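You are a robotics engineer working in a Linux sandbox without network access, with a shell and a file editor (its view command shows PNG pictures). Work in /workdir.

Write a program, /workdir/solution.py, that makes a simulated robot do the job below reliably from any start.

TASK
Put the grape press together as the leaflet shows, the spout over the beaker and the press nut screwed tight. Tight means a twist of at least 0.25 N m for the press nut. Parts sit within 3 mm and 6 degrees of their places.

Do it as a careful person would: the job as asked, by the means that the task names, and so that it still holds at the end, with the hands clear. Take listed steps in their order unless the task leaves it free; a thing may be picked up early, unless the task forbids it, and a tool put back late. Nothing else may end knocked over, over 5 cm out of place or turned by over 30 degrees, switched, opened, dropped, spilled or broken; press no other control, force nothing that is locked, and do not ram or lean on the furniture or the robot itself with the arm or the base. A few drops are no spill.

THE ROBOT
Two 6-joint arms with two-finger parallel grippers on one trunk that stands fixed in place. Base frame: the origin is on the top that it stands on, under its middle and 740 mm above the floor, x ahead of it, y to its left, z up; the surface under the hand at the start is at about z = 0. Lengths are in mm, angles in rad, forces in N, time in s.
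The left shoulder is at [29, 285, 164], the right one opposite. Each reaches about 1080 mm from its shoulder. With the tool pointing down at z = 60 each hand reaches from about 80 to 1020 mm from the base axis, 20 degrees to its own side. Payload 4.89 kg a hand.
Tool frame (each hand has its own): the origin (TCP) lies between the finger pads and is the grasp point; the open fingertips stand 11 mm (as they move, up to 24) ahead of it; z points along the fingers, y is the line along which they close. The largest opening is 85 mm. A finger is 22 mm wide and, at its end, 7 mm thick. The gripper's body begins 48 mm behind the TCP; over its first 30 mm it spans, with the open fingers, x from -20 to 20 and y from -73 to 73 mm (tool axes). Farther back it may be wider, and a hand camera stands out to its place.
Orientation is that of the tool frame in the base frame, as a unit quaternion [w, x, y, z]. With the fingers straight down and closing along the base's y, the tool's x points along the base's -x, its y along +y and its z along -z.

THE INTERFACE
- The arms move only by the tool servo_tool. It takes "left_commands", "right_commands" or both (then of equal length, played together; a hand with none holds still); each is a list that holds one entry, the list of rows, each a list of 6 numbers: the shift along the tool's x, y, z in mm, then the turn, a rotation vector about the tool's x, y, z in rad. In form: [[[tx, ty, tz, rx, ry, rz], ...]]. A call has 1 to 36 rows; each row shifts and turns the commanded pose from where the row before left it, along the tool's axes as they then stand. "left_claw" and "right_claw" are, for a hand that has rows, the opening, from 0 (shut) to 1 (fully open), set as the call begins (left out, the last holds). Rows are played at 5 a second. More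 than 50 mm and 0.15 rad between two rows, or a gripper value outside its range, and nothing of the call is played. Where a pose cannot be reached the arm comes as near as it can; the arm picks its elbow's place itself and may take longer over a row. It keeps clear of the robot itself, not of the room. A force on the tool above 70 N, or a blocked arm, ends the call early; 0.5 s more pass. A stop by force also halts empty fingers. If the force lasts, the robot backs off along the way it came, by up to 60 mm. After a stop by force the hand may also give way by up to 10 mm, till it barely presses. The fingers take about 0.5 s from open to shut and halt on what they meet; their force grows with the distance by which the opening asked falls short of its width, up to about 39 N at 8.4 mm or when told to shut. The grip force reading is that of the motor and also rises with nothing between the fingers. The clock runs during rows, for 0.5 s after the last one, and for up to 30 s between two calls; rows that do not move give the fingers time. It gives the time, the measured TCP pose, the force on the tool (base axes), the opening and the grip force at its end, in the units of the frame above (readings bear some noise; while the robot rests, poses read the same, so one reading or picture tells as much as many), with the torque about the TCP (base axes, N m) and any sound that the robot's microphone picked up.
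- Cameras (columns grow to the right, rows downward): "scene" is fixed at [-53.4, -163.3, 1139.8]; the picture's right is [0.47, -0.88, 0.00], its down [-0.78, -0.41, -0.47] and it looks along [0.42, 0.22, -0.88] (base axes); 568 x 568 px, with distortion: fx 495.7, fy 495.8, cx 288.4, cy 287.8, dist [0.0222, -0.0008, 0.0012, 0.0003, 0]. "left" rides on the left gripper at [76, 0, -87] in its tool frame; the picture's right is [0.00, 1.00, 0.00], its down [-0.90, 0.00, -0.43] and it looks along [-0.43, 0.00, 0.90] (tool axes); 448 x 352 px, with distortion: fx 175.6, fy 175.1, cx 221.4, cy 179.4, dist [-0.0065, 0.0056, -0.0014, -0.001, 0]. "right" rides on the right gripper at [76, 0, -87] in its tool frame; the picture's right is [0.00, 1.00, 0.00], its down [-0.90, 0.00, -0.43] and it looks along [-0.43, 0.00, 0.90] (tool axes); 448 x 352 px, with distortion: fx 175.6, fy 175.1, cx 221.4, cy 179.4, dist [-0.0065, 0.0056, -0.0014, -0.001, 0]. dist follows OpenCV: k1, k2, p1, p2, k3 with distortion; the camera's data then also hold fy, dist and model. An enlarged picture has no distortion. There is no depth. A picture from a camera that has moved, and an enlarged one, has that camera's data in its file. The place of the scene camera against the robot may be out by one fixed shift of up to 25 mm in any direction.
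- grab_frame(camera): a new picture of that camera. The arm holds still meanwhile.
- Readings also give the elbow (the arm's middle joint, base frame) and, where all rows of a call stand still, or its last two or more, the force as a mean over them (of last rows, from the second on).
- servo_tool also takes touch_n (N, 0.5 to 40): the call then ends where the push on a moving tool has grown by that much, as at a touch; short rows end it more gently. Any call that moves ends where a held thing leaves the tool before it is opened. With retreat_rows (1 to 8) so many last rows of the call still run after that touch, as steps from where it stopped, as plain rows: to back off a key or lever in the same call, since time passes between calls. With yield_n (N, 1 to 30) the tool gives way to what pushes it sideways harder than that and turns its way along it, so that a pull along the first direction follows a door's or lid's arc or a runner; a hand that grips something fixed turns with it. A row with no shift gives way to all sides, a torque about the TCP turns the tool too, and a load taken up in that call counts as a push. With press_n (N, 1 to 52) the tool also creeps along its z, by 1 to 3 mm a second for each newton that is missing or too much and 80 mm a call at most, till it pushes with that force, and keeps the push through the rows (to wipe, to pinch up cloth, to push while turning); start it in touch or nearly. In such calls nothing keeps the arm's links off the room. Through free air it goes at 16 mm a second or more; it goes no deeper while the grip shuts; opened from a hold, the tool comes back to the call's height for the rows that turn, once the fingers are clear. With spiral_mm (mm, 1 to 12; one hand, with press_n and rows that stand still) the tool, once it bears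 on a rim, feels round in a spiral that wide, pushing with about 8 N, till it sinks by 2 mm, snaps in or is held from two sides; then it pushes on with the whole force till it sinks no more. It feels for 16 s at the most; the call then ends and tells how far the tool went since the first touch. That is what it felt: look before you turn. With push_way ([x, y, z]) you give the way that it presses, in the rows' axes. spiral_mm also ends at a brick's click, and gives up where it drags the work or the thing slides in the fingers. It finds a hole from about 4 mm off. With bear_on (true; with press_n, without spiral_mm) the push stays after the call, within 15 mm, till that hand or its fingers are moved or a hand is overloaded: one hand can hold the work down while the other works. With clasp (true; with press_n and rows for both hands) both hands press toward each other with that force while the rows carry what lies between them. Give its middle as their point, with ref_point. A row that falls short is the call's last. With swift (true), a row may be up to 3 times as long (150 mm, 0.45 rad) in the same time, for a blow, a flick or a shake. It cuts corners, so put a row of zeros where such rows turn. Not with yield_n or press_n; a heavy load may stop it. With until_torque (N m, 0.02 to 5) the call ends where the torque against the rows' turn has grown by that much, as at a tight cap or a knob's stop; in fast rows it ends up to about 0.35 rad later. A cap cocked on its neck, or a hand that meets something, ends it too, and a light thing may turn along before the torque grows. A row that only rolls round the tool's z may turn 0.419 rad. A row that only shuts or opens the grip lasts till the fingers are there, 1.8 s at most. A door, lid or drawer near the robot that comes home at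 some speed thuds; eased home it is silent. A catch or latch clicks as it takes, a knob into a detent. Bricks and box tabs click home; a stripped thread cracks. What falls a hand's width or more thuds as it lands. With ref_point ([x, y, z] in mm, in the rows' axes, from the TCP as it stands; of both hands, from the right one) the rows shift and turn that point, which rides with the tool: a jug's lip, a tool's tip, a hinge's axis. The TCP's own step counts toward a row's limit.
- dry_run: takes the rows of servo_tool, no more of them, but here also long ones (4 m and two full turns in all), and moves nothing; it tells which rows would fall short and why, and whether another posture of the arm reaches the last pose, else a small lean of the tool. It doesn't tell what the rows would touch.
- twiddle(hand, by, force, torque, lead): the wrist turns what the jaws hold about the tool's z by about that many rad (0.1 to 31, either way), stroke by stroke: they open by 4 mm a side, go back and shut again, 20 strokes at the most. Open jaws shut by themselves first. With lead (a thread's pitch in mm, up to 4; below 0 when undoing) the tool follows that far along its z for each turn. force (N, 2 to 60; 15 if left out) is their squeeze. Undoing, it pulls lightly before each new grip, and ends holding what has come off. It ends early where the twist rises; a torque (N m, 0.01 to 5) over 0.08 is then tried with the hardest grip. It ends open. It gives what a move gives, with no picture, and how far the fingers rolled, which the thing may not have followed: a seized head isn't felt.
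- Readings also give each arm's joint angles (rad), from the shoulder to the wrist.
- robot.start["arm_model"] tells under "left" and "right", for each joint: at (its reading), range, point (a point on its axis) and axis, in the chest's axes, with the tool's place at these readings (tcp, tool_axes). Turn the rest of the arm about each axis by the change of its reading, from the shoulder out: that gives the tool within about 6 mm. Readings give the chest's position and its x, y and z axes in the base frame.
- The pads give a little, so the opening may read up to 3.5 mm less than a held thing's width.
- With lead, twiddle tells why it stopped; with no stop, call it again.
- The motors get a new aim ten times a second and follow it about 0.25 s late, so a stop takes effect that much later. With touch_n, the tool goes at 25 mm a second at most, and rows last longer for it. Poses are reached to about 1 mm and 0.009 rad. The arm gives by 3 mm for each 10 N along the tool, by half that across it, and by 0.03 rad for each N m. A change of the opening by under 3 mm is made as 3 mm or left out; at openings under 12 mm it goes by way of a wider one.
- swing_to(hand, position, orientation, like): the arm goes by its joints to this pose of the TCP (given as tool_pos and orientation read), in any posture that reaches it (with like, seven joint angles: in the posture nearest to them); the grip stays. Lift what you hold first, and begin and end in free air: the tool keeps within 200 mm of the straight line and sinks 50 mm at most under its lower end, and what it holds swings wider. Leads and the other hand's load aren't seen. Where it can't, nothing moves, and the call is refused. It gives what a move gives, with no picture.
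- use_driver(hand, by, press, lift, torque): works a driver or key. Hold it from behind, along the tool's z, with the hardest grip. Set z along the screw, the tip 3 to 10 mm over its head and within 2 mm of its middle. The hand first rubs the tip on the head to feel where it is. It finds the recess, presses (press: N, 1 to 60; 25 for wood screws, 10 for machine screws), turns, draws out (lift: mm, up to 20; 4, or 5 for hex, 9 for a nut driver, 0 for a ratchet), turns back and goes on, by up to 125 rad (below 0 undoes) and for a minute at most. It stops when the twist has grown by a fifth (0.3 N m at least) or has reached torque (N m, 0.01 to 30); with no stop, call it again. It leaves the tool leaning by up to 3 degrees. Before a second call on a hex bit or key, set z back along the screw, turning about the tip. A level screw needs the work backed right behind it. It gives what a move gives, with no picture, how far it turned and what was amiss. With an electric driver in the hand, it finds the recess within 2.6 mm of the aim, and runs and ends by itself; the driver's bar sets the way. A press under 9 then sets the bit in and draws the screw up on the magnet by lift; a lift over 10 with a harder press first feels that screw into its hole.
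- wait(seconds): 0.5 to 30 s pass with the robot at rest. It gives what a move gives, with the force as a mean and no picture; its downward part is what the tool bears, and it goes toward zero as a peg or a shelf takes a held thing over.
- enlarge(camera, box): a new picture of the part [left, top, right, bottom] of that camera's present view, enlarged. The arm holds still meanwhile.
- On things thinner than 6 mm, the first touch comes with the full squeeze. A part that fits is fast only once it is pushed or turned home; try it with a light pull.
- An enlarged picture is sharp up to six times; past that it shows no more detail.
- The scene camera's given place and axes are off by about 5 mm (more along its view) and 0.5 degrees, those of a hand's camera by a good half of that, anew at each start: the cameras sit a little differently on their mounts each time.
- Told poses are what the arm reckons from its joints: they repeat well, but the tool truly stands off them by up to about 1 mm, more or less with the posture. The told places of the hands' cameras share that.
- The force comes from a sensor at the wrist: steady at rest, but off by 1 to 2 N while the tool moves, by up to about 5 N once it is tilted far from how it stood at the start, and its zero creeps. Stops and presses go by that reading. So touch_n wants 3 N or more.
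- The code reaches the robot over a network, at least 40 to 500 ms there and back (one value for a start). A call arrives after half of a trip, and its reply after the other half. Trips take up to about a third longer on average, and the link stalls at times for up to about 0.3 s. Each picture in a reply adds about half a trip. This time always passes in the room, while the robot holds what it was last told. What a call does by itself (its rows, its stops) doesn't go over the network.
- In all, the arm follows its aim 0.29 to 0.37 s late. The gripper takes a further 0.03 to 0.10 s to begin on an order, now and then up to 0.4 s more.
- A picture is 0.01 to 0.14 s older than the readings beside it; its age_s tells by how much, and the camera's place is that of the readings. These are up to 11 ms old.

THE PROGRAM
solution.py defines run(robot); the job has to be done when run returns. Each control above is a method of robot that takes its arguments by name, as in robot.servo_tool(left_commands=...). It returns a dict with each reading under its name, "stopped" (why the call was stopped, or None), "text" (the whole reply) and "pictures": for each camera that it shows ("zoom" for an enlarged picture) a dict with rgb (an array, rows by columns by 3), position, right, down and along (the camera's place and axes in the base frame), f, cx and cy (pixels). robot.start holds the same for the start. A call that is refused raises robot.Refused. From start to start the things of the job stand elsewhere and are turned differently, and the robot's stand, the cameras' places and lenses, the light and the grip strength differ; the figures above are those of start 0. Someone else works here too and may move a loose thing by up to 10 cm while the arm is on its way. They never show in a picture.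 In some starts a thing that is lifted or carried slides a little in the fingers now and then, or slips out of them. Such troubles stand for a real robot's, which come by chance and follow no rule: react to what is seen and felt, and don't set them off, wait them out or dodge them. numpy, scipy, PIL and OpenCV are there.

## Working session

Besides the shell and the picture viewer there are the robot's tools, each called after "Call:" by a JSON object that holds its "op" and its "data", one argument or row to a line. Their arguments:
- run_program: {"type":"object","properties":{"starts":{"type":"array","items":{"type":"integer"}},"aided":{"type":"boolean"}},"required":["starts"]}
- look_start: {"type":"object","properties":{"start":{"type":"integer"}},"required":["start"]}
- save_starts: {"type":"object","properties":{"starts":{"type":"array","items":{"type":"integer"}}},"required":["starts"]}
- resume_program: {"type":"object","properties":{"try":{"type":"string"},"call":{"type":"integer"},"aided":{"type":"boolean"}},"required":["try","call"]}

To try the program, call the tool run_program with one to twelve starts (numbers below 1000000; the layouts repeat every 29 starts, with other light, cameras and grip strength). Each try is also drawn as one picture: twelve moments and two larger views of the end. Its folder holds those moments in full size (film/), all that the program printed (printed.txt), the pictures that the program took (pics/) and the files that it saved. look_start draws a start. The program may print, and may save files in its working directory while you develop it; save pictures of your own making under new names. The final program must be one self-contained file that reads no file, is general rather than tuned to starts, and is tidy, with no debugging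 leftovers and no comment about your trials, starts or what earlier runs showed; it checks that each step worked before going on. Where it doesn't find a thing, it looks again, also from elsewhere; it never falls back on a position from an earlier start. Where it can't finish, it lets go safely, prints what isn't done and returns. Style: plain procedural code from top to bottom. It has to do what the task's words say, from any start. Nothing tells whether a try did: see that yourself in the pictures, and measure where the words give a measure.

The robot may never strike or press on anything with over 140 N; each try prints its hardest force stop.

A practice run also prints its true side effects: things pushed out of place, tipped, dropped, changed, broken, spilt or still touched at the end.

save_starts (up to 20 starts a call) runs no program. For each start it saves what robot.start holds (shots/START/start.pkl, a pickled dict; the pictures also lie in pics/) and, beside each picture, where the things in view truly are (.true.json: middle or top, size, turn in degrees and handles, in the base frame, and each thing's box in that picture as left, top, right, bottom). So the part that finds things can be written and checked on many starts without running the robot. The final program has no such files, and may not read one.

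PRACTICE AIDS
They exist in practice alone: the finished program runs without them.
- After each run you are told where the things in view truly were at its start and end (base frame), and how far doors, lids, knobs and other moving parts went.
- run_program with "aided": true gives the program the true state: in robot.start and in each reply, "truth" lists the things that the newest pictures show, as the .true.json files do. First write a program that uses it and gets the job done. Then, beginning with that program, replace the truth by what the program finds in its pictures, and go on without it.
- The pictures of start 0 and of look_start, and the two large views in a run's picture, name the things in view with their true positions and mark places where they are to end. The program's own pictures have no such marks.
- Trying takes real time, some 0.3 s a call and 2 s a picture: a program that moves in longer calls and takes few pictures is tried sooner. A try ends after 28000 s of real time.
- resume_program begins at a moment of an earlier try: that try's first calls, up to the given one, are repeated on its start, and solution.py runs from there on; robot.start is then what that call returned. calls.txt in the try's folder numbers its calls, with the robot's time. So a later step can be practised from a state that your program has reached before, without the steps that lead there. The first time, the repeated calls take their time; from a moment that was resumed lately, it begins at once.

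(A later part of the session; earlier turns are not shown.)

```bash
cd /workdir && cat src/a_head.py src/b_motion.py
```

```text
"""Puts the grape press together as its leaflet shows.

Order: beaker, juice pan, strainer disc, ten staves, top hoop, pressing plate,
two spacer blocks, thrust washer, press nut.

The hand cameras are first calibrated on the press stand. Each part is then found
by its colour, measured by fitting its edges, gripped, measured again in the
fingers, lowered until it is felt to sit, and checked in a new picture.

Lengths are in mm and angles in rad. Poses are 4 x 4 matrices in the base frame.
"""
import itertools

import cv2
import numpy as np
from scipy.spatial.transform import Rotation

# The hands.
HANDS = ("left", "right")
DOWN = np.diag([-1.0, 1.0, -1.0, 1.0])
CAMERA_PLACE = np.array([76.0, 0.0, -87.0])
CAMERA_AXES = np.array([[0.0, 1.0, 0.0], [-0.9028, 0.0, -0.43], [-0.43, 0.0, 0.9028]]).T
FULL_OPENING = 85.0
UPPER_ARM, FOREARM, WRIST_LENGTH, WRIST_STEP, WRIST_OFFSET = 425.0, 392.0, 242.0, 100.0, 127.0
STILL = [0.0] * 6
PARK = (600.0, 340.0, 440.0)
VIEW_HEIGHT, HOVER, RUN_UP = 295.0, 50.0, 6.0
PALM_LIMIT = 179.0
MOST_STRAIN = 1.3
# The foot of each arm has a collar of this radius and top, under which a flat part can lie.
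COLLAR_RADIUS, COLLAR_TOP = 104.0, 80.0

# Beyond this x stand the leaflet and other things, which are taken to be this high.
WORK_DEPTH, UNKNOWN_TOP = 490.0, 235.0
# The y at which a wall is taken to stand until the table's edge has been seen.
NEAREST_WALL = 560.0

# The stand: its frame is on the table under the spindle, the beaker's recess at -x.
MAT_TOP, BOARD_TOP, PLATFORM_TOP, SPINDLE_TOP = 14.0, 19.0, 73.0, 225.0
BOARD_MIDDLE = (-40.25, 0.0, BOARD_TOP)
RECESS_X, RECESS_FLOOR = -125.5, 16.0
PAN_RADIUS, SOCKET_RADIUS, SOCKET_FLOOR = 78.0, 52.2, 78.5
SOCKET_ANGLES = np.radians(np.arange(0, 360, 36))
STAVE_SIZE, CHAMFER = np.array([26.0, 9.0, 100.0]), 1.5
SPOUT = [(x, y, 20) for x in (86, 92, 98, 103) for y in (-7, 0, 7)]
NUT_BAR = [(x, 0, 16) for x in (-53, -40, -27, 27, 40, 53)]
RACK_TOP = 32.0
RACK_PLACES = [(x, y) for y in (-27.5, 27.5) for x in (-112.0, -56.0, 0.0, 56.0, 112.0)]

# Outlines (radius, height) of the round parts, each standing on its foot.
OUTLINES = {
    "beaker": [(0, 0), (26, 3), (26, 42.5), (23.6, 42.5), (23.6, 3.8), (0, 3.8)],
    "pan": [(6.5, 0), (77.2, 0), (78.1, 24.5), (74.7, 24.7), (75, 4), (13, 4.5), (13, 8.6), (6.5, 8.7)],
    "strainer": [(6.7, 0), (42, 0), (42, 3), (12, 3), (12, 17), (6.7, 17)],
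    "hoop": [(61.4, 0.5), (64, 0.5), (64, 18), (47.3, 18), (47.6, 16), (58, 15)],
    "plate": [(6.7, 0), (42, 1.5), (42, 13.8), (22, 13.8), (16, 14), (16, 54.8), (6.7, 54.9)],
    "block": [(6.7, 0), (24.9, 1.5), (24.9, 20.4), (23.5, 22), (6.7, 22)],
    "washer": [(6.7, 0), (20, 1), (20, 4.9), (6.7, 4.9)],
    "nut": [(6.3, 0), (16, 0), (16, 3.5), (14, 3.5), (14, 23.7), (6.3, 23.7)],
    "stand": [(0, 67), (60, 67), (60, 73), (6, 73), (6, 221), (4, 225), (0, 225)],
}

# Colours as log(red / green), log(blue / green) and log(green), each with its spread,
# taken from the mean of the mat's and the table's.
COLOURS = {
    "mat": ((-0.19, 0.16, -0.07), (0.08, 0.08, 0.6)),
    "table": ((0.19, -0.16, 0.07), (0.06, 0.07, 0.6)),
    "red": ((1.0, -0.07, -0.8), (0.35, 0.15, 0.7)),
    "brass": ((0.33, -0.82, 0.15), (0.13, 0.2, 0.7)),
    "iron": ((0.06, 0.04, -0.65), (0.08, 0.08, 0.3)),
    "steel": ((0.08, 0.0, 0.4), (0.07, 0.07, 0.6)),
    "enamel": ((0.06, -0.01, 0.0), (0.07, 0.07, 0.6)),
    "blue": ((-0.1, 0.5, -0.4), (0.13, 0.25, 0.6)),
    "oak": ((0.36, -0.39, 0.0), (0.08, 0.09, 0.5)),
    "shaded oak": ((0.42, -0.42, -0.8), (0.06, 0.1, 0.3)),
    "birch": ((0.26, -0.35, 0.35), (0.06, 0.08, 0.3)),
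    "walnut": ((0.39, -0.19, -0.7), (0.1, 0.08, 0.35)),
    "hole": ((0.1, 0.0, -2.0), (0.4, 0.4, 0.7)),
}

# How each thing looks from above: the score of a plain sighting, the height that it is sought at, and
# rings (colour, inner radius, outer radius, height) that have that colour or, with "not", lack it.
LOOKS = {
    "stand": (0.1, 73, [("iron", 15, 52, 73), ("oak", 72, 90, 19)]),
    "beaker": (0.08, 58, [("enamel", 0, 19, 58), ("blue", 21, 28, 58), ("not enamel", 45, 60, 30)]),
    "pan": (0.45, 30, [("red", 15, 72, 30), ("not red", 88, 100, 30)]),
    "strainer": (0.45, 25, [("steel", 16, 38, 17), ("not steel", 48, 58, 17), ("not steel", 0, 5, 31)]),
    "hoop": (0.4, 30, [("iron", 50, 62, 30), ("not iron", 0, 38, 20), ("not iron", 74, 84, 20)]),
    "plate": (0.35, 30, [("birch", 26, 39, 28), ("not birch", 0, 15, 40), ("not birch", 50, 60, 20)]),
    "block": (0.06, 32, [("walnut", 9, 21, 32), ("hole", 0, 6, 32), ("not walnut", 36, 46, 25)]),
    "washer": (0.25, 25, [("brass", 9, 17, 25), ("not brass", 25, 32, 25)]),
    "nut": (0.2, 36, [("red", 8, 14, 36), ("not red", 24, 40, 30), ("not red", 0, 4, 36)]),
}

# Boxes, each given by two corners, that belong to a thing besides its outline.
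BOXES = {
    "stand": [((-176, -95, 0), (95, 95, BOARD_TOP)), ((-91, -20, 94), (-85, 20, 94))],
    "pan": [((76, -12, 24), (106, 12, 24))],
    "nut": [((-62, -8, 8), (62, 8, 24))],
    "stave": [((-13, -4.5, 0), (13, 4.5, 100))],
    "bars": [((-135, y - 12, 0), (135, y + 12, 18)) for y in (-27.5, 27.5)],
}

# The turns about its axis (in degrees) with which a part is the same, and those with which it goes on its seat.
AROUND = range(0, 360, 15)
SAME_TURNS = {"pan": (0,), "stave": (0, 180), "nut": (0, 180)}
SEAT_TURNS = {"pan": (0,), "stave": (0, 180), "hoop": range(18, 360, 36)}
REVERSIBLE = ("stave", "block", "washer")

# How much wider than a part the fingers come to it, and how much wider they leave it.
LEEWAY = {"beaker": (16, 10), "pan": (10, 9), "strainer": (14, 8), "stave": (11, 5), "hoop": (12, 7),
          "plate": (14, 6), "block": (14, 6), "washer": (14, 8), "nut": (14, 10)}

# What it costs to bring the hand within these margins beside and above other things.
MARGINS = ((2, -2, 20.0), (6, 2, 2.0), (12, 6, 1.0), (20, 12, 0.5))
MAP_CORNER, MAP_SIZE, MAP_CELL = (-100.0, -800.0), (450, 800), 2.0

# The radius and the height of each part.
SIZES = {"beaker": (27, 47), "pan": (106, 26), "strainer": (42, 17), "stave": (14, 100), "hoop": (64, 18),
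         "plate": (42, 55), "block": (25, 22), "washer": (20, 5), "nut": (62, 24)}

# The heights of the parts' feet on the stand; that of the nut is where its thread takes.
SEAT_HEIGHTS = {"pan": 73.5, "strainer": 82.5, "hoop": 164.0, "plate": 100.0, "block": 155.0, "washer": 199.0,
                "nut": 215.0}
NUT_TIGHT_HEIGHT, NUT_TWIST = 203.5, 0.45

STEPS = [("stand", 0), ("beaker", 0), ("pan", 0), ("strainer", 0), *[("stave", k) for k in range(10)], ("hoop", 0),
         ("plate", 0), ("block", 0), ("block", 1), ("washer", 0), ("nut", 0)]

STATE = {}


# ---------------------------------------------------------------- poses

def shift(x=0.0, y=0.0, z=0.0):
    pose = np.eye(4)
    pose[:3, 3] = x, y, z
    return pose


def turn(x=0.0, y=0.0, z=0.0):
    pose = np.eye(4)
    pose[:3, :3] = cv2.Rodrigues(np.array([x, y, z], float))[0]
    return pose


def turned_about(pose, point, vector):
    return shift(*point) @ turn(*vector) @ shift(*-np.asarray(point)) @ pose


def turn_of(pose):
    return Rotation.from_matrix(pose[:3, :3]).as_rotvec()


def place_of(pose):
    return pose[:3, 3].copy()


def moved(pose, points):
    return np.asarray(points, float) @ pose[:3, :3].T + pose[:3, 3]


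def inverse(pose):
    return np.linalg.inv(pose)


def length(vector):
    return float(np.linalg.norm(vector))


def unit(vector):
    return np.asarray(vector, float) / length(vector)


def heading_of(pose):
    return float(np.arctan2(pose[1, 0], pose[0, 0]))


def tilt_of(pose):
    return float(np.arccos(np.clip(pose[2, 2], -1, 1)))


def apart(pose, other):
    return length(place_of(pose) - place_of(other))


def angle_between(pose, other):
    return length(turn_of(inverse(pose) @ other))


def circle(radius, height, count):
    angles = (np.arange(count) + 0.5) * 2 * np.pi / count
    points = np.stack([radius * np.cos(angles), radius * np.sin(angles), np.full(count, float(height))], 1)
    return points, np.stack([-np.sin(angles), np.cos(angles), np.zeros(count)], 1)


def segment(start, end, spacing=4.0):
    start, end = np.array(start, float), np.array(end, float)
    count = max(3, int(length(end - start) / spacing))
    points = start + np.outer((np.arange(count) + 0.5) / count, end - start)
    return points, np.tile((end - start) / length(end - start), (count, 1))


# ---------------------------------------------------------------- the arms

def tool_pose(hand):
    w, x, y, z = STATE["reply"][hand + "_orientation"]
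    pose = shift(*STATE["reply"][hand + "_tool_pos"])
    pose[:3, :3] = Rotation.from_quat([x, y, z, w]).as_matrix()
    return pose


def opening_of(hand):
    return float(STATE["reply"][hand + "_gripper_width"])


def force_on(hand):
    return np.array(STATE["reply"][hand + "_wrist_force"], float)


def other_hand(hand):
    return "right" if hand == "left" else "left"


def side_of(hand):
    return 1.0 if hand == "left" else -1.0


def wrist_of(hand, place, pointing):
    """The middle of the wrist, the axis of its second joint, the end of the forearm and the arm's heading."""
    middle = place - WRIST_LENGTH * pointing
    offset = (middle - STATE["shoulder"][hand])[:2]
    heading = np.arctan2(offset[1], offset[0]) + side_of(hand) * np.arcsin(min(1.0, WRIST_OFFSET / length(offset)))
    across = np.array([-np.sin(heading), np.cos(heading), 0.0])
    axis = unit(np.cross(pointing, across))
    return middle, axis, middle - WRIST_STEP * axis + side_of(hand) * WRIST_OFFSET * across, heading


def roll_of(hand, pose):
    """The angle of the last joint at this pose of the tool."""
    axis = wrist_of(hand, place_of(pose), pose[:3, 2])[1]
    return float(np.arctan2(-pose[:3, 0] @ np.cross(pose[:3, 2], axis), -pose[:3, 0] @ axis))


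def tool_at(hand, place, pointing=(0.0, 0.0, -1.0), roll=0.0):
    pose, z = shift(*place), unit(pointing)
    axis = wrist_of(hand, place_of(pose), z)[1]
    x = -np.cos(roll) * axis - np.sin(roll) * np.cross(z, axis)
    pose[:3, :3] = np.stack([x, np.cross(z, x), z], 1)
    return pose


def leftmost(hand, pose):
    """The largest y that the arm takes up at this pose of the tool, with a little to spare."""
    middle, _, forearm, heading = wrist_of(hand, place_of(pose), pose[:3, 2])
    span = forearm - STATE["shoulder"][hand]
    out = span[:2] @ [np.cos(heading), np.sin(heading)]
    reach = np.clip(np.hypot(out, span[2]), 50, UPPER_ARM + FOREARM - 1)
    lean = np.arctan2(out, span[2]) - np.arccos((UPPER_ARM ** 2 + reach ** 2 - FOREARM ** 2) / (2 * UPPER_ARM * reach))
    elbow = STATE["shoulder"][hand][1] + UPPER_ARM * np.sin(lean) * np.sin(heading)
    return max(pose[1, 3] + 85, moved(pose, CAMERA_PLACE)[1] + 40, middle[1] + 75, forearm[1] + 75, elbow + 58)


def strain(hand, pose):
    """0 where the arm is at ease; up to MOST_STRAIN near its ends, folded up, or near the wall or the other arm."""
    middle, _, forearm, heading = wrist_of(hand, place_of(pose), pose[:3, 2])
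    span = forearm - STATE["shoulder"][hand]
    out = span[:2] @ [np.cos(heading), np.sin(heading)]
    return max(0.0, (230 - length(span)) / 60, (length(span) - 760) / 45, (110 - out) / 70,
               (abs(roll_of(hand, pose)) - 2.5) / 0.35, MOST_STRAIN + (leftmost(hand, pose) - STATE["wall"]) / 50,
               (350 - length((middle - STATE["shoulder"][other_hand(hand)])[:2])) / 60)


def blend(hand, start, end, count):
    """So many poses in even steps after start up to end, the last joint keeping within its range."""
    first, last = (np.r_[place_of(pose), pose[:3, 2], roll_of(hand, pose)] for pose in (start, end))
    return [tool_at(hand, each[:3], each[3:6], each[6]) for each in np.linspace(first, last, count + 1)[1:]]


def rows_through(hand, poses, step, swing=0.13):
    """Rows that lead from where the tool is through these poses."""
    rows, here = [], tool_pose(hand)
    for there in poses:
        count = 1 + int(max(apart(here, there) / step, abs(roll_of(hand, there) - roll_of(hand, here)) / swing))
        while True:
            path = [here, *blend(hand, here, there, count)]
            steps = [inverse(before) @ after for before, after in zip(path, path[1:])]
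            if max(length(turn_of(each)) for each in steps) <= 1.1 * swing or count > 200:
                break
            count += 1 + count // 8
        rows += [[float(value) for value in (*place_of(each), *turn_of(each))] for each in steps]
        here = there
    return rows


def play(hand, rows, opening=None, **options):
    """Plays rows; tells why they were stopped, or None."""
    if opening is not None:
        options[hand + "_claw"] = float(np.clip(opening / FULL_OPENING, 0, 1))
    for first in range(0, len(rows), 36):
        STATE["reply"] = STATE["robot"].servo_tool(**{hand + "_commands": [rows[first:first + 36]]}, **options)
        if STATE["reply"]["stopped"]:
            break
    return STATE["reply"]["stopped"]


def go(hand, *poses, step=40.0, opening=None):
    """Moves through free air, and warily on a way down among things. Where the arm falls short, it goes back."""
    way = [tool_pose(hand), *poses]
    wary = len(poses) == 1 and poses[0][2, 3] < min(way[0][2, 3] - 5, VIEW_HEIGHT - 10)
    stopped = play(hand, rows_through(hand, poses, step) + [STILL], opening, **({"touch_n": 10.0} if wary else {}))
    if stopped:
        raise RuntimeError(f"the {hand} hand was {stopped}")
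    corners = np.array([place_of(pose) for pose in way])
    away = np.linalg.norm(corners - place_of(tool_pose(hand)), axis=1)
    if away[-1] > 8:
        stretch = np.argmin(away[:-1] + away[1:] - np.linalg.norm(np.diff(corners, axis=0), axis=1))
        play(hand, rows_through(hand, way[stretch::-1], step))
        raise RuntimeError(f"the {hand} hand cannot reach that far")


def settle(hand, pose):
    """Moves to a pose close by, and corrects what is left over."""
    for _ in range(3):
        if apart(tool_pose(hand), pose) < 0.6 and angle_between(tool_pose(hand), pose) < 0.006:
            break
        go(hand, pose, step=15.0)


def feel(hand, pose, step, force):
    """Moves slowly toward a pose; tells whether something was touched on the way."""
    return play(hand, rows_through(hand, [pose], step), touch_n=force) is not None


def set_opening(hand, opening):
    play(hand, [STILL], opening)


def in_reach(hand, poses):
    """Whether the tool can go through these poses with the arm clear of the wall."""
    way = [tool_pose(hand), *poses]
    between = [pose for start, end in zip(way, poses) for pose in blend(hand, start, end, 1 + int(apart(start, end) / 50))]
    if max(leftmost(hand, pose) for pose in between) > max(STATE["wall"], leftmost(hand, way[0])) + 3:
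        return False
    for step in (50.0, 80.0, 130.0, 200.0, 400.0):
        rows = rows_through(hand, poses, step, step / 400)
        if len(rows) <= 36:
            break
    try:
        reply = STATE["robot"].dry_run(**{hand + "_commands": [rows]})
    except STATE["robot"].Refused:
        return False
    return "short" not in reply["text"]


# ---------------------------------------------------------------- keeping clear

def box_points(low, high, spacing):
    """Points that cover the surface of a box."""
    spans = [np.linspace(a, b, 1 + int(np.ceil((b - a) / spacing))) for a, b in zip(low, high)]
    points = np.stack(np.meshgrid(*spans), -1).reshape(-1, 3)
    return points[((points == low) | (points == high)).any(1)]


def revolved(outline, spacing):
    """Points that cover the surface of a round thing."""
    rings = [ring for a, b in zip(outline, outline[1:]) for ring in np.linspace(a, b, 2 + int(length(np.subtract(a, b)) / spacing))]
    return np.vstack([circle(radius, height, 1 + int(2 * np.pi * radius / spacing))[0] for radius, height in rings])


BODIES = {name: np.vstack([box_points(*box, MAP_CELL) for box in BOXES.get(name, [])]
                          + ([revolved(OUTLINES[name], MAP_CELL)] if name in OUTLINES else []))
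          for name in {**OUTLINES, **BOXES}}
BODIES["collar"] = revolved([(0, COLLAR_TOP), (COLLAR_RADIUS, COLLAR_TOP)], MAP_CELL)
WRIST_BALL = revolved([(0, -60), (42, -42), (60, 0)], 12.0)
GRIPPER_BODY = np.vstack([box_points((-20, -68, -80), (20, 68, -48), 10), box_points((-55, -17, -118), (-30, 17, -80), 10),
                          box_points((62, -24, -115), (97, 24, -82), 10), revolved([(40, -100), (40, -160)], 12.0)])


def fingertip(opening):
    """How far the fingertips stand ahead of the TCP."""
    return float(np.interp(opening, [0, 26, 38, 51, 68, 85], [24, 24, 23, 21, 17, 11]))


def finger_points(opening):
    half, tip = opening / 2, fingertip(opening)
    finger = np.vstack([box_points((-11, half, -20), (11, half + 13, tip - 6), 5),
                        box_points((-11, half, tip), (11, half + 7, tip), 4),
                        box_points((-19, half, -45), (19, min(73, half + 33), -22), 8)])
    return np.vstack([finger, finger * [1, -1, 1]])


def hand_points(hand, pose, held):
    """Points that fill the wrist, the gripper and what it holds (fingers, load) at a pose of the tool."""
    middle, axis, forearm, _ = wrist_of(hand, place_of(pose), pose[:3, 2])
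    wrist = [WRIST_BALL + centre for centre in (middle, middle - WRIST_STEP * axis, forearm)]
    return np.vstack([*wrist, moved(pose, GRIPPER_BODY) - [0, 0, 6], moved(pose, held)])


def fitted_parts(stand):
    """The stand at this pose and what is on it already, as (name, pose)."""
    return [("stand", stand)] + [(name, stand @ seat) for name, seat in STATE["fitted"]]


def middle_of(name, pose):
    return moved(pose, (0, 0, SIZES[name][1] / 2))


def same_thing(thing, other):
    """Whether two things, each as (name, pose), are sightings of one part."""
    limit = 12 if "stave" in (thing[0], other[0]) else 45 if thing[0] == other[0] else 28
    return length(middle_of(*thing) - middle_of(*other)) < limit


def loose_things(without=None):
    """The parts that lie about, the rack and the feet of the arms, as (name, pose), but for one such part."""
    things = [(name, shift(z=6) @ pose) for _, name, pose in STATE["loose"]]
    things += [("stave", pose) for pose in STATE["staves"] + STATE["strays"]]
    things = [thing for thing in things if without is None or not same_thing(thing, without)]
    things += [("collar", shift(*shoulder[:2])) for shoulder in STATE["shoulder"].values()]
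    return things + ([] if STATE["rack"] is None else [("bars", STATE["rack"])])


def cells(points):
    return tuple(np.clip((points[:, :2] - MAP_CORNER) / MAP_CELL, 0, np.subtract(MAP_SIZE, 1)).astype(int).T)


def height_map(things):
    heights = np.full(MAP_SIZE, -100.0, np.float32)
    for name, pose in things:
        points = moved(pose, BODIES[name])
        np.maximum.at(heights, cells(points), points[:, 2].astype(np.float32))
    return heights


def ground_map(level):
    """The heights of the mats, and this level around them."""
    heights = np.full(MAP_SIZE, min(level, MAT_TOP), np.float32)
    for corners in STATE["mats"].values():
        cv2.fillConvexPoly(heights, np.transpose(cells(corners)[::-1]).astype(np.int32), MAT_TOP)
    return heights


def widened(heights, margin):
    size = 1 + 2 * int(margin / MAP_CELL)
    return cv2.dilate(heights, cv2.getStructuringElement(cv2.MORPH_ELLIPSE, (size, size)))


def margin_maps(heights, ground):
    """For each of MARGINS, the heights that the hand should stay above, with the cost of not doing so."""
    return [(np.maximum(widened(heights, beside) + above, ground + above if above <= 2 else -100), cost)
            for beside, above, cost in MARGINS]


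def route(hand, start, end, load=None):
    """Poses that lead over the things on the table; load is a held part's name and its pose in the tool frame."""
    known = hand in STATE["stand"]
    heights = height_map(fitted_parts(STATE["stand"][hand]) + loose_things() if known else [])
    heights = np.maximum(widened(heights, 30), 100 if known else 280)
    held = np.vstack([finger_points(FULL_OPENING), *([moved(load[1], BODIES[load[0]][::7])] if load else [])])
    swing = abs(roll_of(hand, end) - roll_of(hand, start)) + length(end[:3, 2] - start[:3, 2])
    poses = [start, *blend(hand, start, end, 1 + int(max(length((end - start)[:2, 3]) / 20, 8 * swing)))]
    levels, depth = [], max(WORK_DEPTH, start[0, 3] + 20) if load else WORK_DEPTH
    for pose in poses:
        points = hand_points(hand, pose, held)
        tops = np.maximum(heights[cells(points)], UNKNOWN_TOP * (points[:, 0] > depth))
        sag = 0.15 * np.linalg.norm(points[:, :2] - pose[:2, 3], axis=1)
        levels.append(pose[2, 3] + (tops + 20 + sag - points[:, 2]).max())
    levels[0], levels[-1] = max(levels[0], start[2, 3]), max(levels[-1], end[2, 3])
    hull = []
    for index, level in enumerate(levels):
        while len(hull) > 1 and levels[hull[-1]] <= np.interp(hull[-1], [hull[-2], index], [levels[hull[-2]], level]) + 1:
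            hull.pop()
        hull.append(index)
    return [shift(z=levels[index] - poses[index][2, 3]) @ poses[index] for index in hull] + [end]


def travel(hand, end, opening=None):
    """Goes up, across and down, with a halt before and after the way across."""
    poses = route(hand, tool_pose(hand), end, STATE["load"])
    for leg in (poses[:1], poses[1:-1], poses[-1:]):
        if len(leg) > 1 or apart(leg[0], tool_pose(hand)) > 4 or angle_between(leg[0], tool_pose(hand)) > 0.015:
            go(hand, *leg, opening=opening)


def park(hand):
    place = (PARK[0], side_of(hand) * PARK[1], PARK[2])
    if apart(tool_pose(hand), shift(*place)) > 10:
        travel(hand, tool_at(hand, place), opening=FULL_OPENING)
```

```bash
cd /workdir && cat src/c_vision.py
```

```text
# ---------------------------------------------------------------- pictures

def camera_pose(hand, tool):
    mount = STATE["mount"][hand]
    pose = tool @ shift(*(CAMERA_PLACE + mount[:3])) @ turn(*mount[3:])
    pose[:3, :3] = pose[:3, :3] @ CAMERA_AXES
    return pose


def project(view, points):
    seen = moved(inverse(camera_pose(view["hand"], view["tool"])), points)
    return view["centre"] + view["f"] * seen[..., :2] / np.maximum(seen[..., 2:], 1.0)


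def depth_in(view, points):
    return moved(inverse(camera_pose(view["hand"], view["tool"])), points)[..., 2]


def sample(image, pixels):
    flat = pixels.reshape(-1, pixels.shape[-2], 2).astype(np.float32)
    values = cv2.remap(image, flat, None, cv2.INTER_LINEAR, borderMode=cv2.BORDER_CONSTANT)
    return values.reshape(*pixels.shape[:-1], -1)


def edge_ways(image):
    """The normal of the edge at each pixel, as a vector at twice its angle, and the grain of the image."""
    across = cv2.Sobel(image, cv2.CV_32F, 1, 0) / 8
    down = cv2.Sobel(image, cv2.CV_32F, 0, 1) / 8
    xx, yy, xy = (across * across).sum(2), (down * down).sum(2), (across * down).sum(2)
    grain = max(0.5, float(np.sqrt(np.percentile(xx + yy, 35))))
    floor = (1.5 * grain + 0.012 * image.mean(2)) ** 2 * 2
    return np.dstack([xx - yy, 2 * xy]) / (xx + yy + floor)[..., None], grain


def make_view(hand, picture, tool, opening):
    """A picture with what is needed to match edges in it."""
    image = cv2.GaussianBlur(picture["rgb"].astype(np.float32), (0, 0), 1.0)
    ways, grain = edge_ways(image)
    return {"hand": hand, "tool": tool, "opening": opening, "image": image, "ways": ways, "grain": grain,
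            "f": picture["f"], "centre": np.array([picture["cx"], picture["cy"]])}


# ---------------------------------------------------------------- shapes

def rectangle(x, y, height):
    """The sides of a level rectangle with these half lengths, as pairs of corners."""
    corners = [(x, y, height), (-x, y, height), (-x, -y, height), (x, -y, height)]
    return list(zip(corners, corners[1:] + corners[:1]))


def stave_lines(foot):
    """The edges of a stave from this height up, as pairs of corners."""
    x, y, z = STAVE_SIZE * [0.5, 0.5, 1]
    lines = rectangle(x, y, z - CHAMFER) + rectangle(x - CHAMFER, y - CHAMFER, z) + rectangle(x, y, foot)
    return lines + [(corner, (*corner[:2], z - CHAMFER)) for corner, _ in rectangle(x, y, foot)]


def make_shape(name):
    """Edge points with their directions, and the solids that can hide them."""
    edges, boxes, walls, tubes, section = [], [], [], [], None
    if name in OUTLINES:
        outline = OUTLINES[name]
        edges = [circle(r, z, int(np.clip(1.6 * r, 24, 90))) for r, z in outline if r > 0]
        section = np.zeros((4 * 240, 4 * 90), np.uint8)
        cv2.fillPoly(section, [np.round(4 * np.array(outline)).astype(np.int32)], 1)
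        section = cv2.erode(section, np.ones((3, 3), np.uint8))
        walls = [(ra, za, zb) for (ra, za), (rb, zb) in zip(outline, outline[1:]) if ra == rb and 8 < zb - za < 100]
    if name == "pan":
        edges = [(p[p[:, 0] < 73], t[p[:, 0] < 73]) for p, t in edges]
        edges += [segment((80, y, 23.5), (105, y, 23.5), 2.0) for y in (-12, -9, 9, 12)]
        ends = [segment((r, y, 19.5), (r + 2.5, y, 19.5)) for r in (44.4, 57.5) for y in (-8, 8)]
        edges += [(moved(turn(z=angle), p), moved(turn(z=angle), t)) for angle in SOCKET_ANGLES for p, t in ends]
    if name == "nut":
        tubes = [(*segment((17 * way, 0, 15.6), (44 * way, 0, 15.6), 2.0), 5.0) for way in (-1, 1)]
    if name == "beaker":
        edges = [edges[0], edges[-1]]
        tubes = [(*circle(24.8, 44.7, 60), 1.7)]
    if name == "stand":
        edges += [segment(np.add(a, BOARD_MIDDLE), np.add(b, BOARD_MIDDLE), 6.0) for a, b in rectangle(135.25, 95, 0)]
        points, ways = circle(27.1, BOARD_TOP, 40)
        edges.append((points + [RECESS_X, 0, 0], ways))
    stave = [(np.array([0, 0, 50.0]), STAVE_SIZE / 2 - inset) for inset in ((0.2, 0.2, 1.7), (1.7, 1.7, 0.2))]
    bar_top = RACK_TOP - MAT_TOP
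    if name == "stave":
        edges = [segment(a, b, 3.0 if a[2] != b[2] else 1.5 if a[1] == b[1] else 0.6) for a, b in stave_lines(CHAMFER)]
        boxes = stave
    if name in ("bars", "rack"):
        edges = [segment((-135, y, bar_top), (135, y, bar_top), 8.0) for y in (-39, -16, 16, 39)]
        boxes = [(np.array([0, y, 0]), np.array([133.7, 11.3, bar_top - 0.3])) for y in (-27.5, 27.5)]
    if name == "bars":
        slots = [np.add(side, [x, y, 0]) for x, y in RACK_PLACES for side in rectangle(13.5, 5, bar_top)]
        edges += [segment(*side) for side in slots]
        edges += [segment((x, y - 11, bar_top), (x, y + 11, bar_top)) for x in (-134, 134) for y in (-27.5, 27.5)]
    if name == "rack":
        for x, y in RACK_PLACES:
            edges += [segment(np.add(a, [x, y, 0]), np.add(b, [x, y, 0]), 4.0 if a[2] > 50 else 14.0)
                      for a, b in stave_lines(bar_top) if a[2] < STAVE_SIZE[2]]
            boxes.append((stave[0][0] + [x, y, 0], stave[0][1]))
    return {"points": np.vstack([e[0] for e in edges]), "ways": np.vstack([e[1] for e in edges]),
            "boxes": boxes, "walls": walls, "tubes": tubes, "section": section}


SHAPES = {name: make_shape(name) for name in [*OUTLINES, "stave", "bars", "rack"]}


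def inside(name, points):
    shape = SHAPES[name]
    found = np.zeros(points.shape[:-1], bool)
    if shape["section"] is not None:
        rows, columns = shape["section"].shape
        column = np.minimum(np.round(4 * np.hypot(points[..., 0], points[..., 1])), columns - 1).astype(int)
        row = np.clip(np.round(4 * points[..., 2]), -1, rows - 1).astype(int)
        found |= shape["section"][row, column] > 0
    for middle, half in shape["boxes"]:
        found |= (np.abs(points - middle) < half).all(-1)
    return found


def inside_gripper(points, opening):
    x, y, z = np.abs(points[..., 0]), np.abs(points[..., 1]) - opening / 2, points[..., 2] - fingertip(opening)
    pads = (x < 12) & (y > -0.3) & (y < 14) & (z < 1) & (z > -45)
    links = (x < 20) & (y > np.minimum(3, z + 52)) & (y < 60) & (z < -33)
    return pads | links


def seen_edges(name, pose, view, others=()):
    """Those edge points of a thing that the camera can see, in the thing's frame."""
    shape = SHAPES[name]
    eye = moved(inverse(pose), place_of(camera_pose(view["hand"], view["tool"])))
    edges = [(shape["points"], shape["ways"])]
    for radius, low, high in shape["walls"]:
        if length(eye[:2]) > 1.3 * radius:
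            for side in (-1, 1):
                angle = np.arctan2(eye[1], eye[0]) + side * np.arccos(radius / length(eye[:2]))
                x, y = radius * np.cos(angle), radius * np.sin(angle)
                edges.append(segment((x, y, low), (x, y, high), 2.5))
    for points, ways, radius in shape["tubes"]:
        aside = np.cross(eye - points, ways)
        edges += [(points + side * aside / np.linalg.norm(aside, axis=1, keepdims=True), ways) for side in (-radius, radius)]
    points, ways = np.vstack([e[0] for e in edges]), np.vstack([e[1] for e in edges])
    pixels = project(view, moved(pose, points))
    rows, columns = view["image"].shape[:2]
    keep = (pixels > 3).all(1) & (pixels[:, 0] < columns - 4) & (pixels[:, 1] < rows - 4)
    points, ways = points[keep], ways[keep]
    sight = eye - points
    far = np.linalg.norm(sight, axis=1, keepdims=True)
    steps = np.minimum(np.r_[0.7:20:1.0, 20:170:2.5], far)
    rays = points[:, None] + steps[..., None] * (sight / far)[:, None]
    hidden = inside(name, rays).any(1)
    for other, where in others:
        if apart(where, pose) < 330:
            hidden |= inside(other, moved(inverse(where) @ pose, rays[:, 2:])).any(1)
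    near_hand = eye - np.minimum(np.r_[40:150:3.0], far)[..., None] * (sight / far)[:, None]
    hidden |= inside_gripper(moved(inverse(view["tool"]) @ pose, near_hand), view["opening"]).any(1)
    return points[~hidden], ways[~hidden]


def edge_pixels(view, pose, points, ways):
    """Where edge points fall in the picture, and the edges' normals there."""
    pixels = project(view, moved(pose, points))
    along = project(view, moved(pose, points + 0.2 * ways)) - pixels
    along /= np.maximum(np.linalg.norm(along, axis=1, keepdims=True), 1e-9)
    return pixels, np.stack([along[:, 1], -along[:, 0]], 1)


# ---------------------------------------------------------------- fitting

def nearest_edges(view, pixels, normals, reach):
    """The offset of the likeliest picture edge along each normal, and whether there is one."""
    steps = np.arange(-reach - 1.0, reach + 1.01, 0.5)
    along = np.stack([-normals[:, 1], normals[:, 0]], 1)
    lines = pixels[:, None] + steps[:, None] * normals[:, None]
    rows, columns = view["image"].shape[:2]
    profile = sum(sample(view["image"], np.clip(lines + side * along[:, None], 0, [columns - 1, rows - 1]))
                  for side in (-2.0, 0.0, 2.0)) / 3
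    slope = np.linalg.norm(profile[:, 2:] - profile[:, :-2], axis=2)
    steps = steps[2:-2]
    before, here, after = slope[:, :-2], slope[:, 1:-1], slope[:, 2:]
    peaks = (here >= before) & (here >= after) & (here > 1.8 * view["grain"])
    best = np.argmax(peaks * np.sqrt(here) * np.exp(-(steps / reach) ** 2), 1)
    pick = np.arange(len(best)), best
    bend = np.minimum(before[pick] - 2 * here[pick] + after[pick], -1e-6)
    return steps[best] + np.clip(0.25 * (before[pick] - after[pick]) / bend, -0.5, 0.5), peaks[pick]


def support(name, pose, view, others=()):
    """How well the thing's edges lie on edges of the picture: about 0 (not at all) to 1."""
    points, ways = seen_edges(name, pose, view, others)
    if len(points) < 15:
        return 0.0
    pixels, normals = edge_pixels(view, pose, points, ways)
    offsets, found = nearest_edges(view, pixels, normals, 3)
    doubled = np.stack([normals[:, 0] ** 2 - normals[:, 1] ** 2, 2 * normals[:, 0] * normals[:, 1]], 1)
    agree = (sample(view["ways"], pixels[None])[0] * doubled).sum(1)
    return float(np.mean(found * np.exp(-(offsets / 2.0) ** 2) * np.clip(2 * agree, 0, 1)))


def refine(name, pose, views, loose, reaches=(8, 5, 3, 3), others=(), calibrate=False):
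    """Draws a pose onto the pictures' edges. loose tells how far each of its six freedoms may go.

    With calibrate, the camera's place on its mount is solved for as well.
    """
    first, hand = pose, views[0]["hand"]
    pivot = (0, 0, STAVE_SIZE[2] if name == "stave" else 0)
    stiffness = 1 / np.r_[loose, [6, 6, 6, 0.01, 0.01, 0.01] if calibrate else [1e-6] * 6] ** 2
    for reach in reaches:
        matches = []
        for view in views:
            points, ways = seen_edges(name, pose, view, others)
            if len(points) >= 10:
                pixels, normals = edge_pixels(view, pose, points, ways)
                offsets, found = nearest_edges(view, pixels, normals, reach)
                matches.append((view, points[found], normals[found], (pixels + offsets[:, None] * normals)[found]))
        for _ in range(4 if matches else 0):
            slopes, misses = [], []
            for view, points, normals, targets in matches:
                camera, world = camera_pose(hand, view["tool"]), moved(pose, points)
                seen = moved(inverse(camera), world)
                pull = np.c_[normals, -(normals * seen[:, :2]).sum(1) / seen[:, 2]] @ camera[:3, :3].T
                pull *= view["f"] / seen[:, 2:]
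                axes = view["tool"][:3, :3]
                slopes.append(np.c_[pull, np.cross(world - moved(pose, pivot), pull),
                                    -pull @ axes, -np.cross(world - place_of(camera), pull) @ axes])
                misses.append(((project(view, world) - targets) * normals).sum(1))
            slopes, misses = np.vstack(slopes), np.concatenate(misses)
            weights = 0.3 / (1 + (misses / (0.3 * reach)) ** 2)
            drift = np.r_[moved(pose, pivot) - moved(first, pivot), turn_of(pose @ inverse(first)),
                          STATE["mount"][hand] * calibrate]
            step = -np.linalg.solve(slopes.T @ (slopes * weights[:, None]) + np.diag(stiffness),
                                    slopes.T @ (weights * misses) + stiffness * drift)
            pose = shift(*step[:3]) @ turned_about(pose, moved(pose, pivot), step[3:6])
            if calibrate:
                STATE["mount"][hand] = STATE["mount"][hand] + step[6:]
    return pose


def slide_to_fit(name, guesses, view, reach, others=()):
    """Slides each guessed pose across the picture by up to reach; gives (score, pose), the best first."""
    eye = camera_pose(view["hand"], view["tool"])
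    ways_map = cv2.GaussianBlur(view["ways"], (0, 0), 2.0)
    results = []
    for pose in guesses:
        points, ways = seen_edges(name, pose, view, others)
        if len(points) < 15:
            continue
        points, ways = points[::1 + len(points) // 200], ways[::1 + len(points) // 200]
        pixels, normals = edge_pixels(view, pose, points, ways)
        middle = moved(pose, points.mean(0))
        scale = view["f"] / max(moved(inverse(eye), middle)[2], 1.0)
        span = np.arange(-round(reach * scale / 3), round(reach * scale / 3) + 1) * 3.0
        slides = np.stack(np.meshgrid(span, span), -1).reshape(-1, 2)
        doubled = np.stack([normals[:, 0] ** 2 - normals[:, 1] ** 2, 2 * normals[:, 0] * normals[:, 1]], 1)
        scores = (sample(ways_map, pixels + slides[:, None]) * doubled).sum(2).mean(1)
        best = int(np.argmax(scores))
        step, sight = eye[:3, :2] @ slides[best] / scale, middle - place_of(eye)
        if abs(sight[2]) > 0.5 * length(sight):
            step -= sight * step[2] / sight[2]
        results.append((float(scores[best]), shift(*step) @ pose))
    return sorted(results, key=lambda result: -result[0])


def best_fit(name, guesses, views, reach, loose, others=(), keep=5):
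    """The pose that fits all views best, from many guesses, with its worst support in any view."""
    def rated(pose):
        supports = [support(name, pose, view, others) for view in views]
        return np.mean(supports), min(supports), pose

    fits = []
    for _, pose in slide_to_fit(name, guesses, views[0], reach, others)[:keep]:
        pose = refine(name, pose, views[:1], loose, (10, 6, 4), others)
        fits.append(rated(refine(name, pose, views, loose, (8, 5, 3, 3) if views[1:] else (3, 3), others)))
    if not fits:
        return guesses[0], 0.0
    # Rims and chamfers show as close pairs of lines, so the neighbours of the best fit are tried too.
    pose = max(fits, key=lambda fit: fit[0])[2]
    for x, y in ((2, 0), (-2, 0), (0, 2), (0, -2)):
        if loose[0 if x else 1] >= 1:
            fits.append(rated(refine(name, shift(x, y) @ pose, views, loose, (4, 3, 3), others)))
    _, worst, pose = max(fits, key=lambda fit: fit[0])
    return pose, worst


# ---------------------------------------------------------------- finding by colour

def colour_features(view):
    """The picture in the terms of COLOURS."""
    logs = np.log(view["image"] + 4)
    features = np.dstack([logs[..., 0] - logs[..., 1], logs[..., 2] - logs[..., 1], logs[..., 1]])
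    features[..., :2] -= STATE["cast"][view["hand"]]
    ground = np.zeros(features.shape[:2], bool)
    for colour in ("mat", "table", "oak"):
        ground |= np.abs(features[..., :2] - COLOURS[colour][0][:2]).max(2) < 0.08
    features[..., 2] -= np.median(features[..., 2][ground] if ground.mean() > 0.05 else features[..., 2])
    return features


def note_colour_cast(view):
    """Takes a camera's colour cast from a picture that shows a mat."""
    features = colour_features(view)
    blueness = features[..., 1] - features[..., 0]
    mat = features[blueness > np.percentile(blueness, 98) - 0.15]
    STATE["cast"][view["hand"]] = STATE["cast"][view["hand"]] + np.median(mat[:, :2], 0) - COLOURS["mat"][0][:2]


def likeness(features, colour):
    middle, spread = COLOURS[colour]
    return np.exp(-0.5 * (((features - middle) / spread) ** 2).sum(-1)).astype(np.float32)


def plan_grid(view, cell=2.0):
    """The x and y of a square grid on the table under the camera."""
    x, y, z = place_of(camera_pose(view["hand"], view["tool"]))
    span = np.arange(-0.85 * z, 0.85 * z, cell)
    return np.stack(np.meshgrid(x + span, y + span, indexing="ij"), -1)


def plan_of(view, image, grid, height):
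    """An image of the view laid out on the grid at this height, with the gripper blanked."""
    pixels = project(view, np.dstack([grid, np.full(grid.shape[:2], float(height))]))
    ahead = pixels[..., 1:] < view["centre"][1] + 0.14 * view["f"]
    return np.squeeze(sample(image, pixels) * ahead)


def mean_over(plan, mask):
    """At each cell of a plan, the mean of the plan under a mask that is centred there."""
    return cv2.filter2D(plan.astype(np.float32), -1, mask / mask.sum(), borderType=cv2.BORDER_CONSTANT)


def peaks_of(score, grid, count):
    """The indices of the best cells that lie well apart."""
    score, peaks = score.copy(), []
    for _ in range(count):
        peaks.append(np.unravel_index(np.argmax(score), score.shape))
        score[np.linalg.norm(grid - grid[peaks[-1]], axis=2) < 40] = 0
    return peaks


def all_but(view, bodies):
    """A mask of the picture that is 0 over these convex bodies, each given by points."""
    mask = np.ones(view["image"].shape[:2], np.float32)
    for points in bodies:
        cv2.fillConvexPoly(mask, cv2.convexHull(np.clip(project(view, points), -9999, 9999).astype(np.int32)), 0.0)
    return mask


def spots(name, view, bodies, count):
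    """The likeliest places of a thing in a picture from above, as (score, pose); over 1 is a plain sighting."""
    plain, height, rings = LOOKS[name]
    features, grid = colour_features(view), plan_grid(view)
    score = plan_of(view, all_but(view, bodies), grid, height) / plain
    for colour, inner, outer, level in rings:
        radii = 2.0 * np.hypot(*np.mgrid[-outer // 2:outer // 2 + 1, -outer // 2:outer // 2 + 1])
        plan = plan_of(view, likeness(features, colour.split()[-1]), grid, level)
        share = np.clip(mean_over(plan, (radii >= inner) & (radii <= outer)), 0, 1)
        score *= (1 - share) ** 2 if colour.startswith("not") else share
    return [(float(score[peak]), shift(*grid[peak], height)) for peak in peaks_of(score, grid, count)]


def red_way(view, pose, angles, points):
    """The one of these turns of a pose about its axis that puts the points on the most red."""
    red = likeness(colour_features(view), "red")
    poses = [pose @ turn(z=angle) for angle in angles]
    return max(poses, key=lambda each: sample(red, project(view, moved(each, points))[None]).mean())


def rack_guesses(view, bodies):
    """Poses of the rack near the long strip of oak that a picture from above shows."""
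    grid = plan_grid(view, 5.0)
    plan = plan_of(view, likeness(colour_features(view), "oak") * all_but(view, bodies), grid, 55.0)
    x, y = 5.0 * np.mgrid[-36:37, -36:37]
    best = []
    for angle in np.radians(np.arange(0, 180, 5)):
        along, across = np.abs(x * np.cos(angle) + y * np.sin(angle)), np.abs(y * np.cos(angle) - x * np.sin(angle))
        strip = (along < 140) & (across < 42)
        border = (along < 165) & (across < 85) & ((along > 145) | (across > 60))
        score = mean_over(plan, strip) - 2 * mean_over(plan, border)
        best.append((score.max(), angle, grid[np.unravel_index(np.argmax(score), score.shape)]))
    _, angle, place = max(best, key=lambda each: each[0])
    return [shift(*place, MAT_TOP) @ turn(z=angle + twist) for twist in np.radians(np.arange(-8, 9, 2))]


# ---------------------------------------------------------------- finding a stave in any pose

def add_clues(view, things):
    """Adds to a view, for each pixel: the way of its edge, whether it is oak, and how far off the known things are."""
    points = np.vstack([moved(pose, BODIES[name]) for name, pose in things])
    depth = np.full(view["image"].shape[:2], 2000.0, np.float32)
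    pixels = np.round(project(view, points)).astype(int)
    within = (pixels >= 0).all(1) & (pixels < depth.shape[::-1]).all(1)
    np.minimum.at(depth, tuple(pixels[within].T[::-1]), depth_in(view, points[within]).astype(np.float32))
    depth = cv2.erode(depth, np.ones((3 + 2 * int(view["f"] / 400),) * 2, np.uint8))
    features = colour_features(view)
    oak = (likeness(features, "oak") + likeness(features, "shaded oak") > 0.03).astype(np.float32)
    known = np.zeros_like(view["ways"])
    for name, pose in things:
        if name in SHAPES:
            pixels, normals = edge_pixels(view, pose, *seen_edges(name, pose, view))
            for pixel, (x, y) in zip(pixels, normals):
                ends = np.round(pixel + np.outer([-1, 1], [-y, x]) * view["f"] / 90).astype(int).tolist()
                cv2.line(known, *ends, (x * x - y * y, 2 * x * y), 4)
    unknown = (known * view["ways"]).sum(2) < 0.85 * np.linalg.norm(view["ways"], axis=2)
    ways = view["ways"] * (unknown * cv2.dilate(oak, np.ones((7, 7), np.uint8)))[..., None]
    view["clues"] = np.dstack([cv2.GaussianBlur(ways, (0, 0), 1.0), oak, depth]).astype(np.float32)


def read_clues(view, starts, ends, count):
    """At so many points of each line: how well an edge agrees with it, the oak there, and whether it is in sight."""
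    points = starts[:, None] + (ends - starts)[:, None] * ((np.arange(count) + 0.5) / count)[:, None]
    x, y = (project(view, ends) - project(view, starts)).T[..., None]
    clues = sample(view["clues"], project(view, points))
    in_sight = (depth_in(view, points) < clues[..., 3] - 3) & (points[..., 2] > -2)
    agree = (clues[..., 0] * (y * y - x * x) - clues[..., 1] * 2 * x * y) / (x * x + y * y + 1e-6)
    return np.maximum(agree, 0), clues[..., 2], in_sight


def stave_scores(views, middles, axes):
    """How well staves with these middles and axes match the views: about 0 to 1."""
    def points(signs):
        return middles + axes @ (signs * STAVE_SIZE / 2)

    total = 0.0
    for view in views:
        eye = np.einsum("nij,ni->nj", axes, place_of(camera_pose(view["hand"], view["tool"])) - middles)
        found = expected = 0.0
        for along, count in ((np.array([0, 0, 1]), 8), (np.array([1, 0, 0]), 4)):
            for signs in itertools.product(*[(0,) if each else (-1, 1) for each in along]):
                starts, ends = points(signs - along), points(signs + along)
                agree, _, in_sight = read_clues(view, starts, ends, count)
                weight = np.sqrt(np.linalg.norm(project(view, ends) - project(view, starts), axis=1))
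                weight *= np.choose((eye * signs > STAVE_SIZE / 2).sum(1), [0.0, 1.0, 0.4])
                found, expected = found + weight * (agree * in_sight).mean(1), expected + weight
        _, oak, in_sight = read_clues(view, points(np.array([0, 0, -1])), points(np.array([0, 0, 1])), 10)
        total += found / np.maximum(expected, 1) * np.where(in_sight, oak, 1).mean(1) ** 2
    return total / len(views)


def stave_edges(views, chance):
    """Lines in space, as middles and directions, that lie on oak edges in all views and belong to nothing known."""
    middles, ways = [], []
    for view in views:
        camera, clues = camera_pose(view["hand"], view["tool"]), view["clues"]
        strength = np.hypot(clues[..., 0], clues[..., 1]).ravel().astype(float) ** 4 + 1e-12
        rows, columns = np.divmod(chance.choice(strength.size, 30000, p=strength / strength.sum()), clues.shape[1])
        angles = np.arctan2(clues[rows, columns, 1], clues[rows, columns, 0]) / 2
        rays = np.c_[(np.c_[columns, rows] - view["centre"]) / view["f"], np.ones(len(rows))] @ camera[:3, :3].T
        heights = 5 + 165 * chance.random(len(rows)) ** 2
        middles.append(place_of(camera) + rays * ((heights - camera[2, 3]) / np.minimum(rays[:, 2], -0.1))[:, None])
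        way = np.c_[-np.sin(angles), np.cos(angles)] @ camera[:3, :2].T + rays * np.tan(chance.normal(0, 0.6, (len(rows), 1)))
        ways.append(way / np.linalg.norm(way, axis=1, keepdims=True))
    scores = []
    for middle, way in zip(middles, ways):
        readings = [read_clues(view, middle - 25 * way, middle + 25 * way, 6) for view in views]
        scores.append(np.prod([(agree * in_sight).mean(1) + 0.05 for agree, _, in_sight in readings], 0))
    middles, ways = np.vstack(middles), np.vstack(ways)
    best = best_apart(np.concatenate(scores), middles, 6, 40)
    return middles[best], ways[best]


def best_apart(scores, places, each, groups):
    """The indices of the best scores: so many in each of so many small regions."""
    order, chosen = np.argsort(-scores), []
    for _ in range(groups):
        near = np.linalg.norm(places[order] - places[order[:1]], axis=1) < 20
        chosen += list(order[near][:each])
        order = order[~near]
    return chosen


def stray_staves(views, things):
    """The likeliest poses of a stave that is none of the known things, as (score, pose), from views that overlap."""
    chance = np.random.default_rng(len(STATE["tried"]))
    for view in views:
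        add_clues(view, things)
    points, ways = (np.repeat(each, 100, 0) for each in stave_edges(views, chance))
    across = np.cross(ways, chance.normal(size=ways.shape))
    across /= np.linalg.norm(across, axis=1, keepdims=True)
    axes = np.stack([across, np.cross(ways, across), ways], 2)
    corners = np.c_[chance.choice([-1, 1], (len(ways), 2)), chance.uniform(-0.6, 0.6, len(ways))] * STAVE_SIZE / 2
    middles = points - np.einsum("nij,nj->ni", axes, corners)
    for spread, groups in ((4.0, 20), (3.0, 12), (2.0, 8), (1.5, 6), (1.0, 5), (0.6, 5)):
        best = np.repeat(best_apart(stave_scores(views, middles, axes), middles, 8, groups), 60)
        steps = spread * chance.normal(size=(len(best), 6)) * (chance.random((len(best), 6)) < 0.5)
        middles = middles[best] + np.einsum("nij,nj->ni", axes[best], steps[:, :3] * [1, 1, 2])
        axes = axes[best] @ Rotation.from_rotvec(steps[:, 3:] * [0.025, 0.025, 0.1]).as_matrix()
    scores = stave_scores(views, middles, axes)
    poses = np.tile(np.eye(4), (len(middles), 1, 1))
    poses[:, :3, :3], poses[:, :3, 3] = axes, middles - axes[:, :, 2] * STAVE_SIZE[2] / 2
    return [(float(scores[best]), poses[best]) for best in best_apart(scores, middles, 1, 3)]
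```

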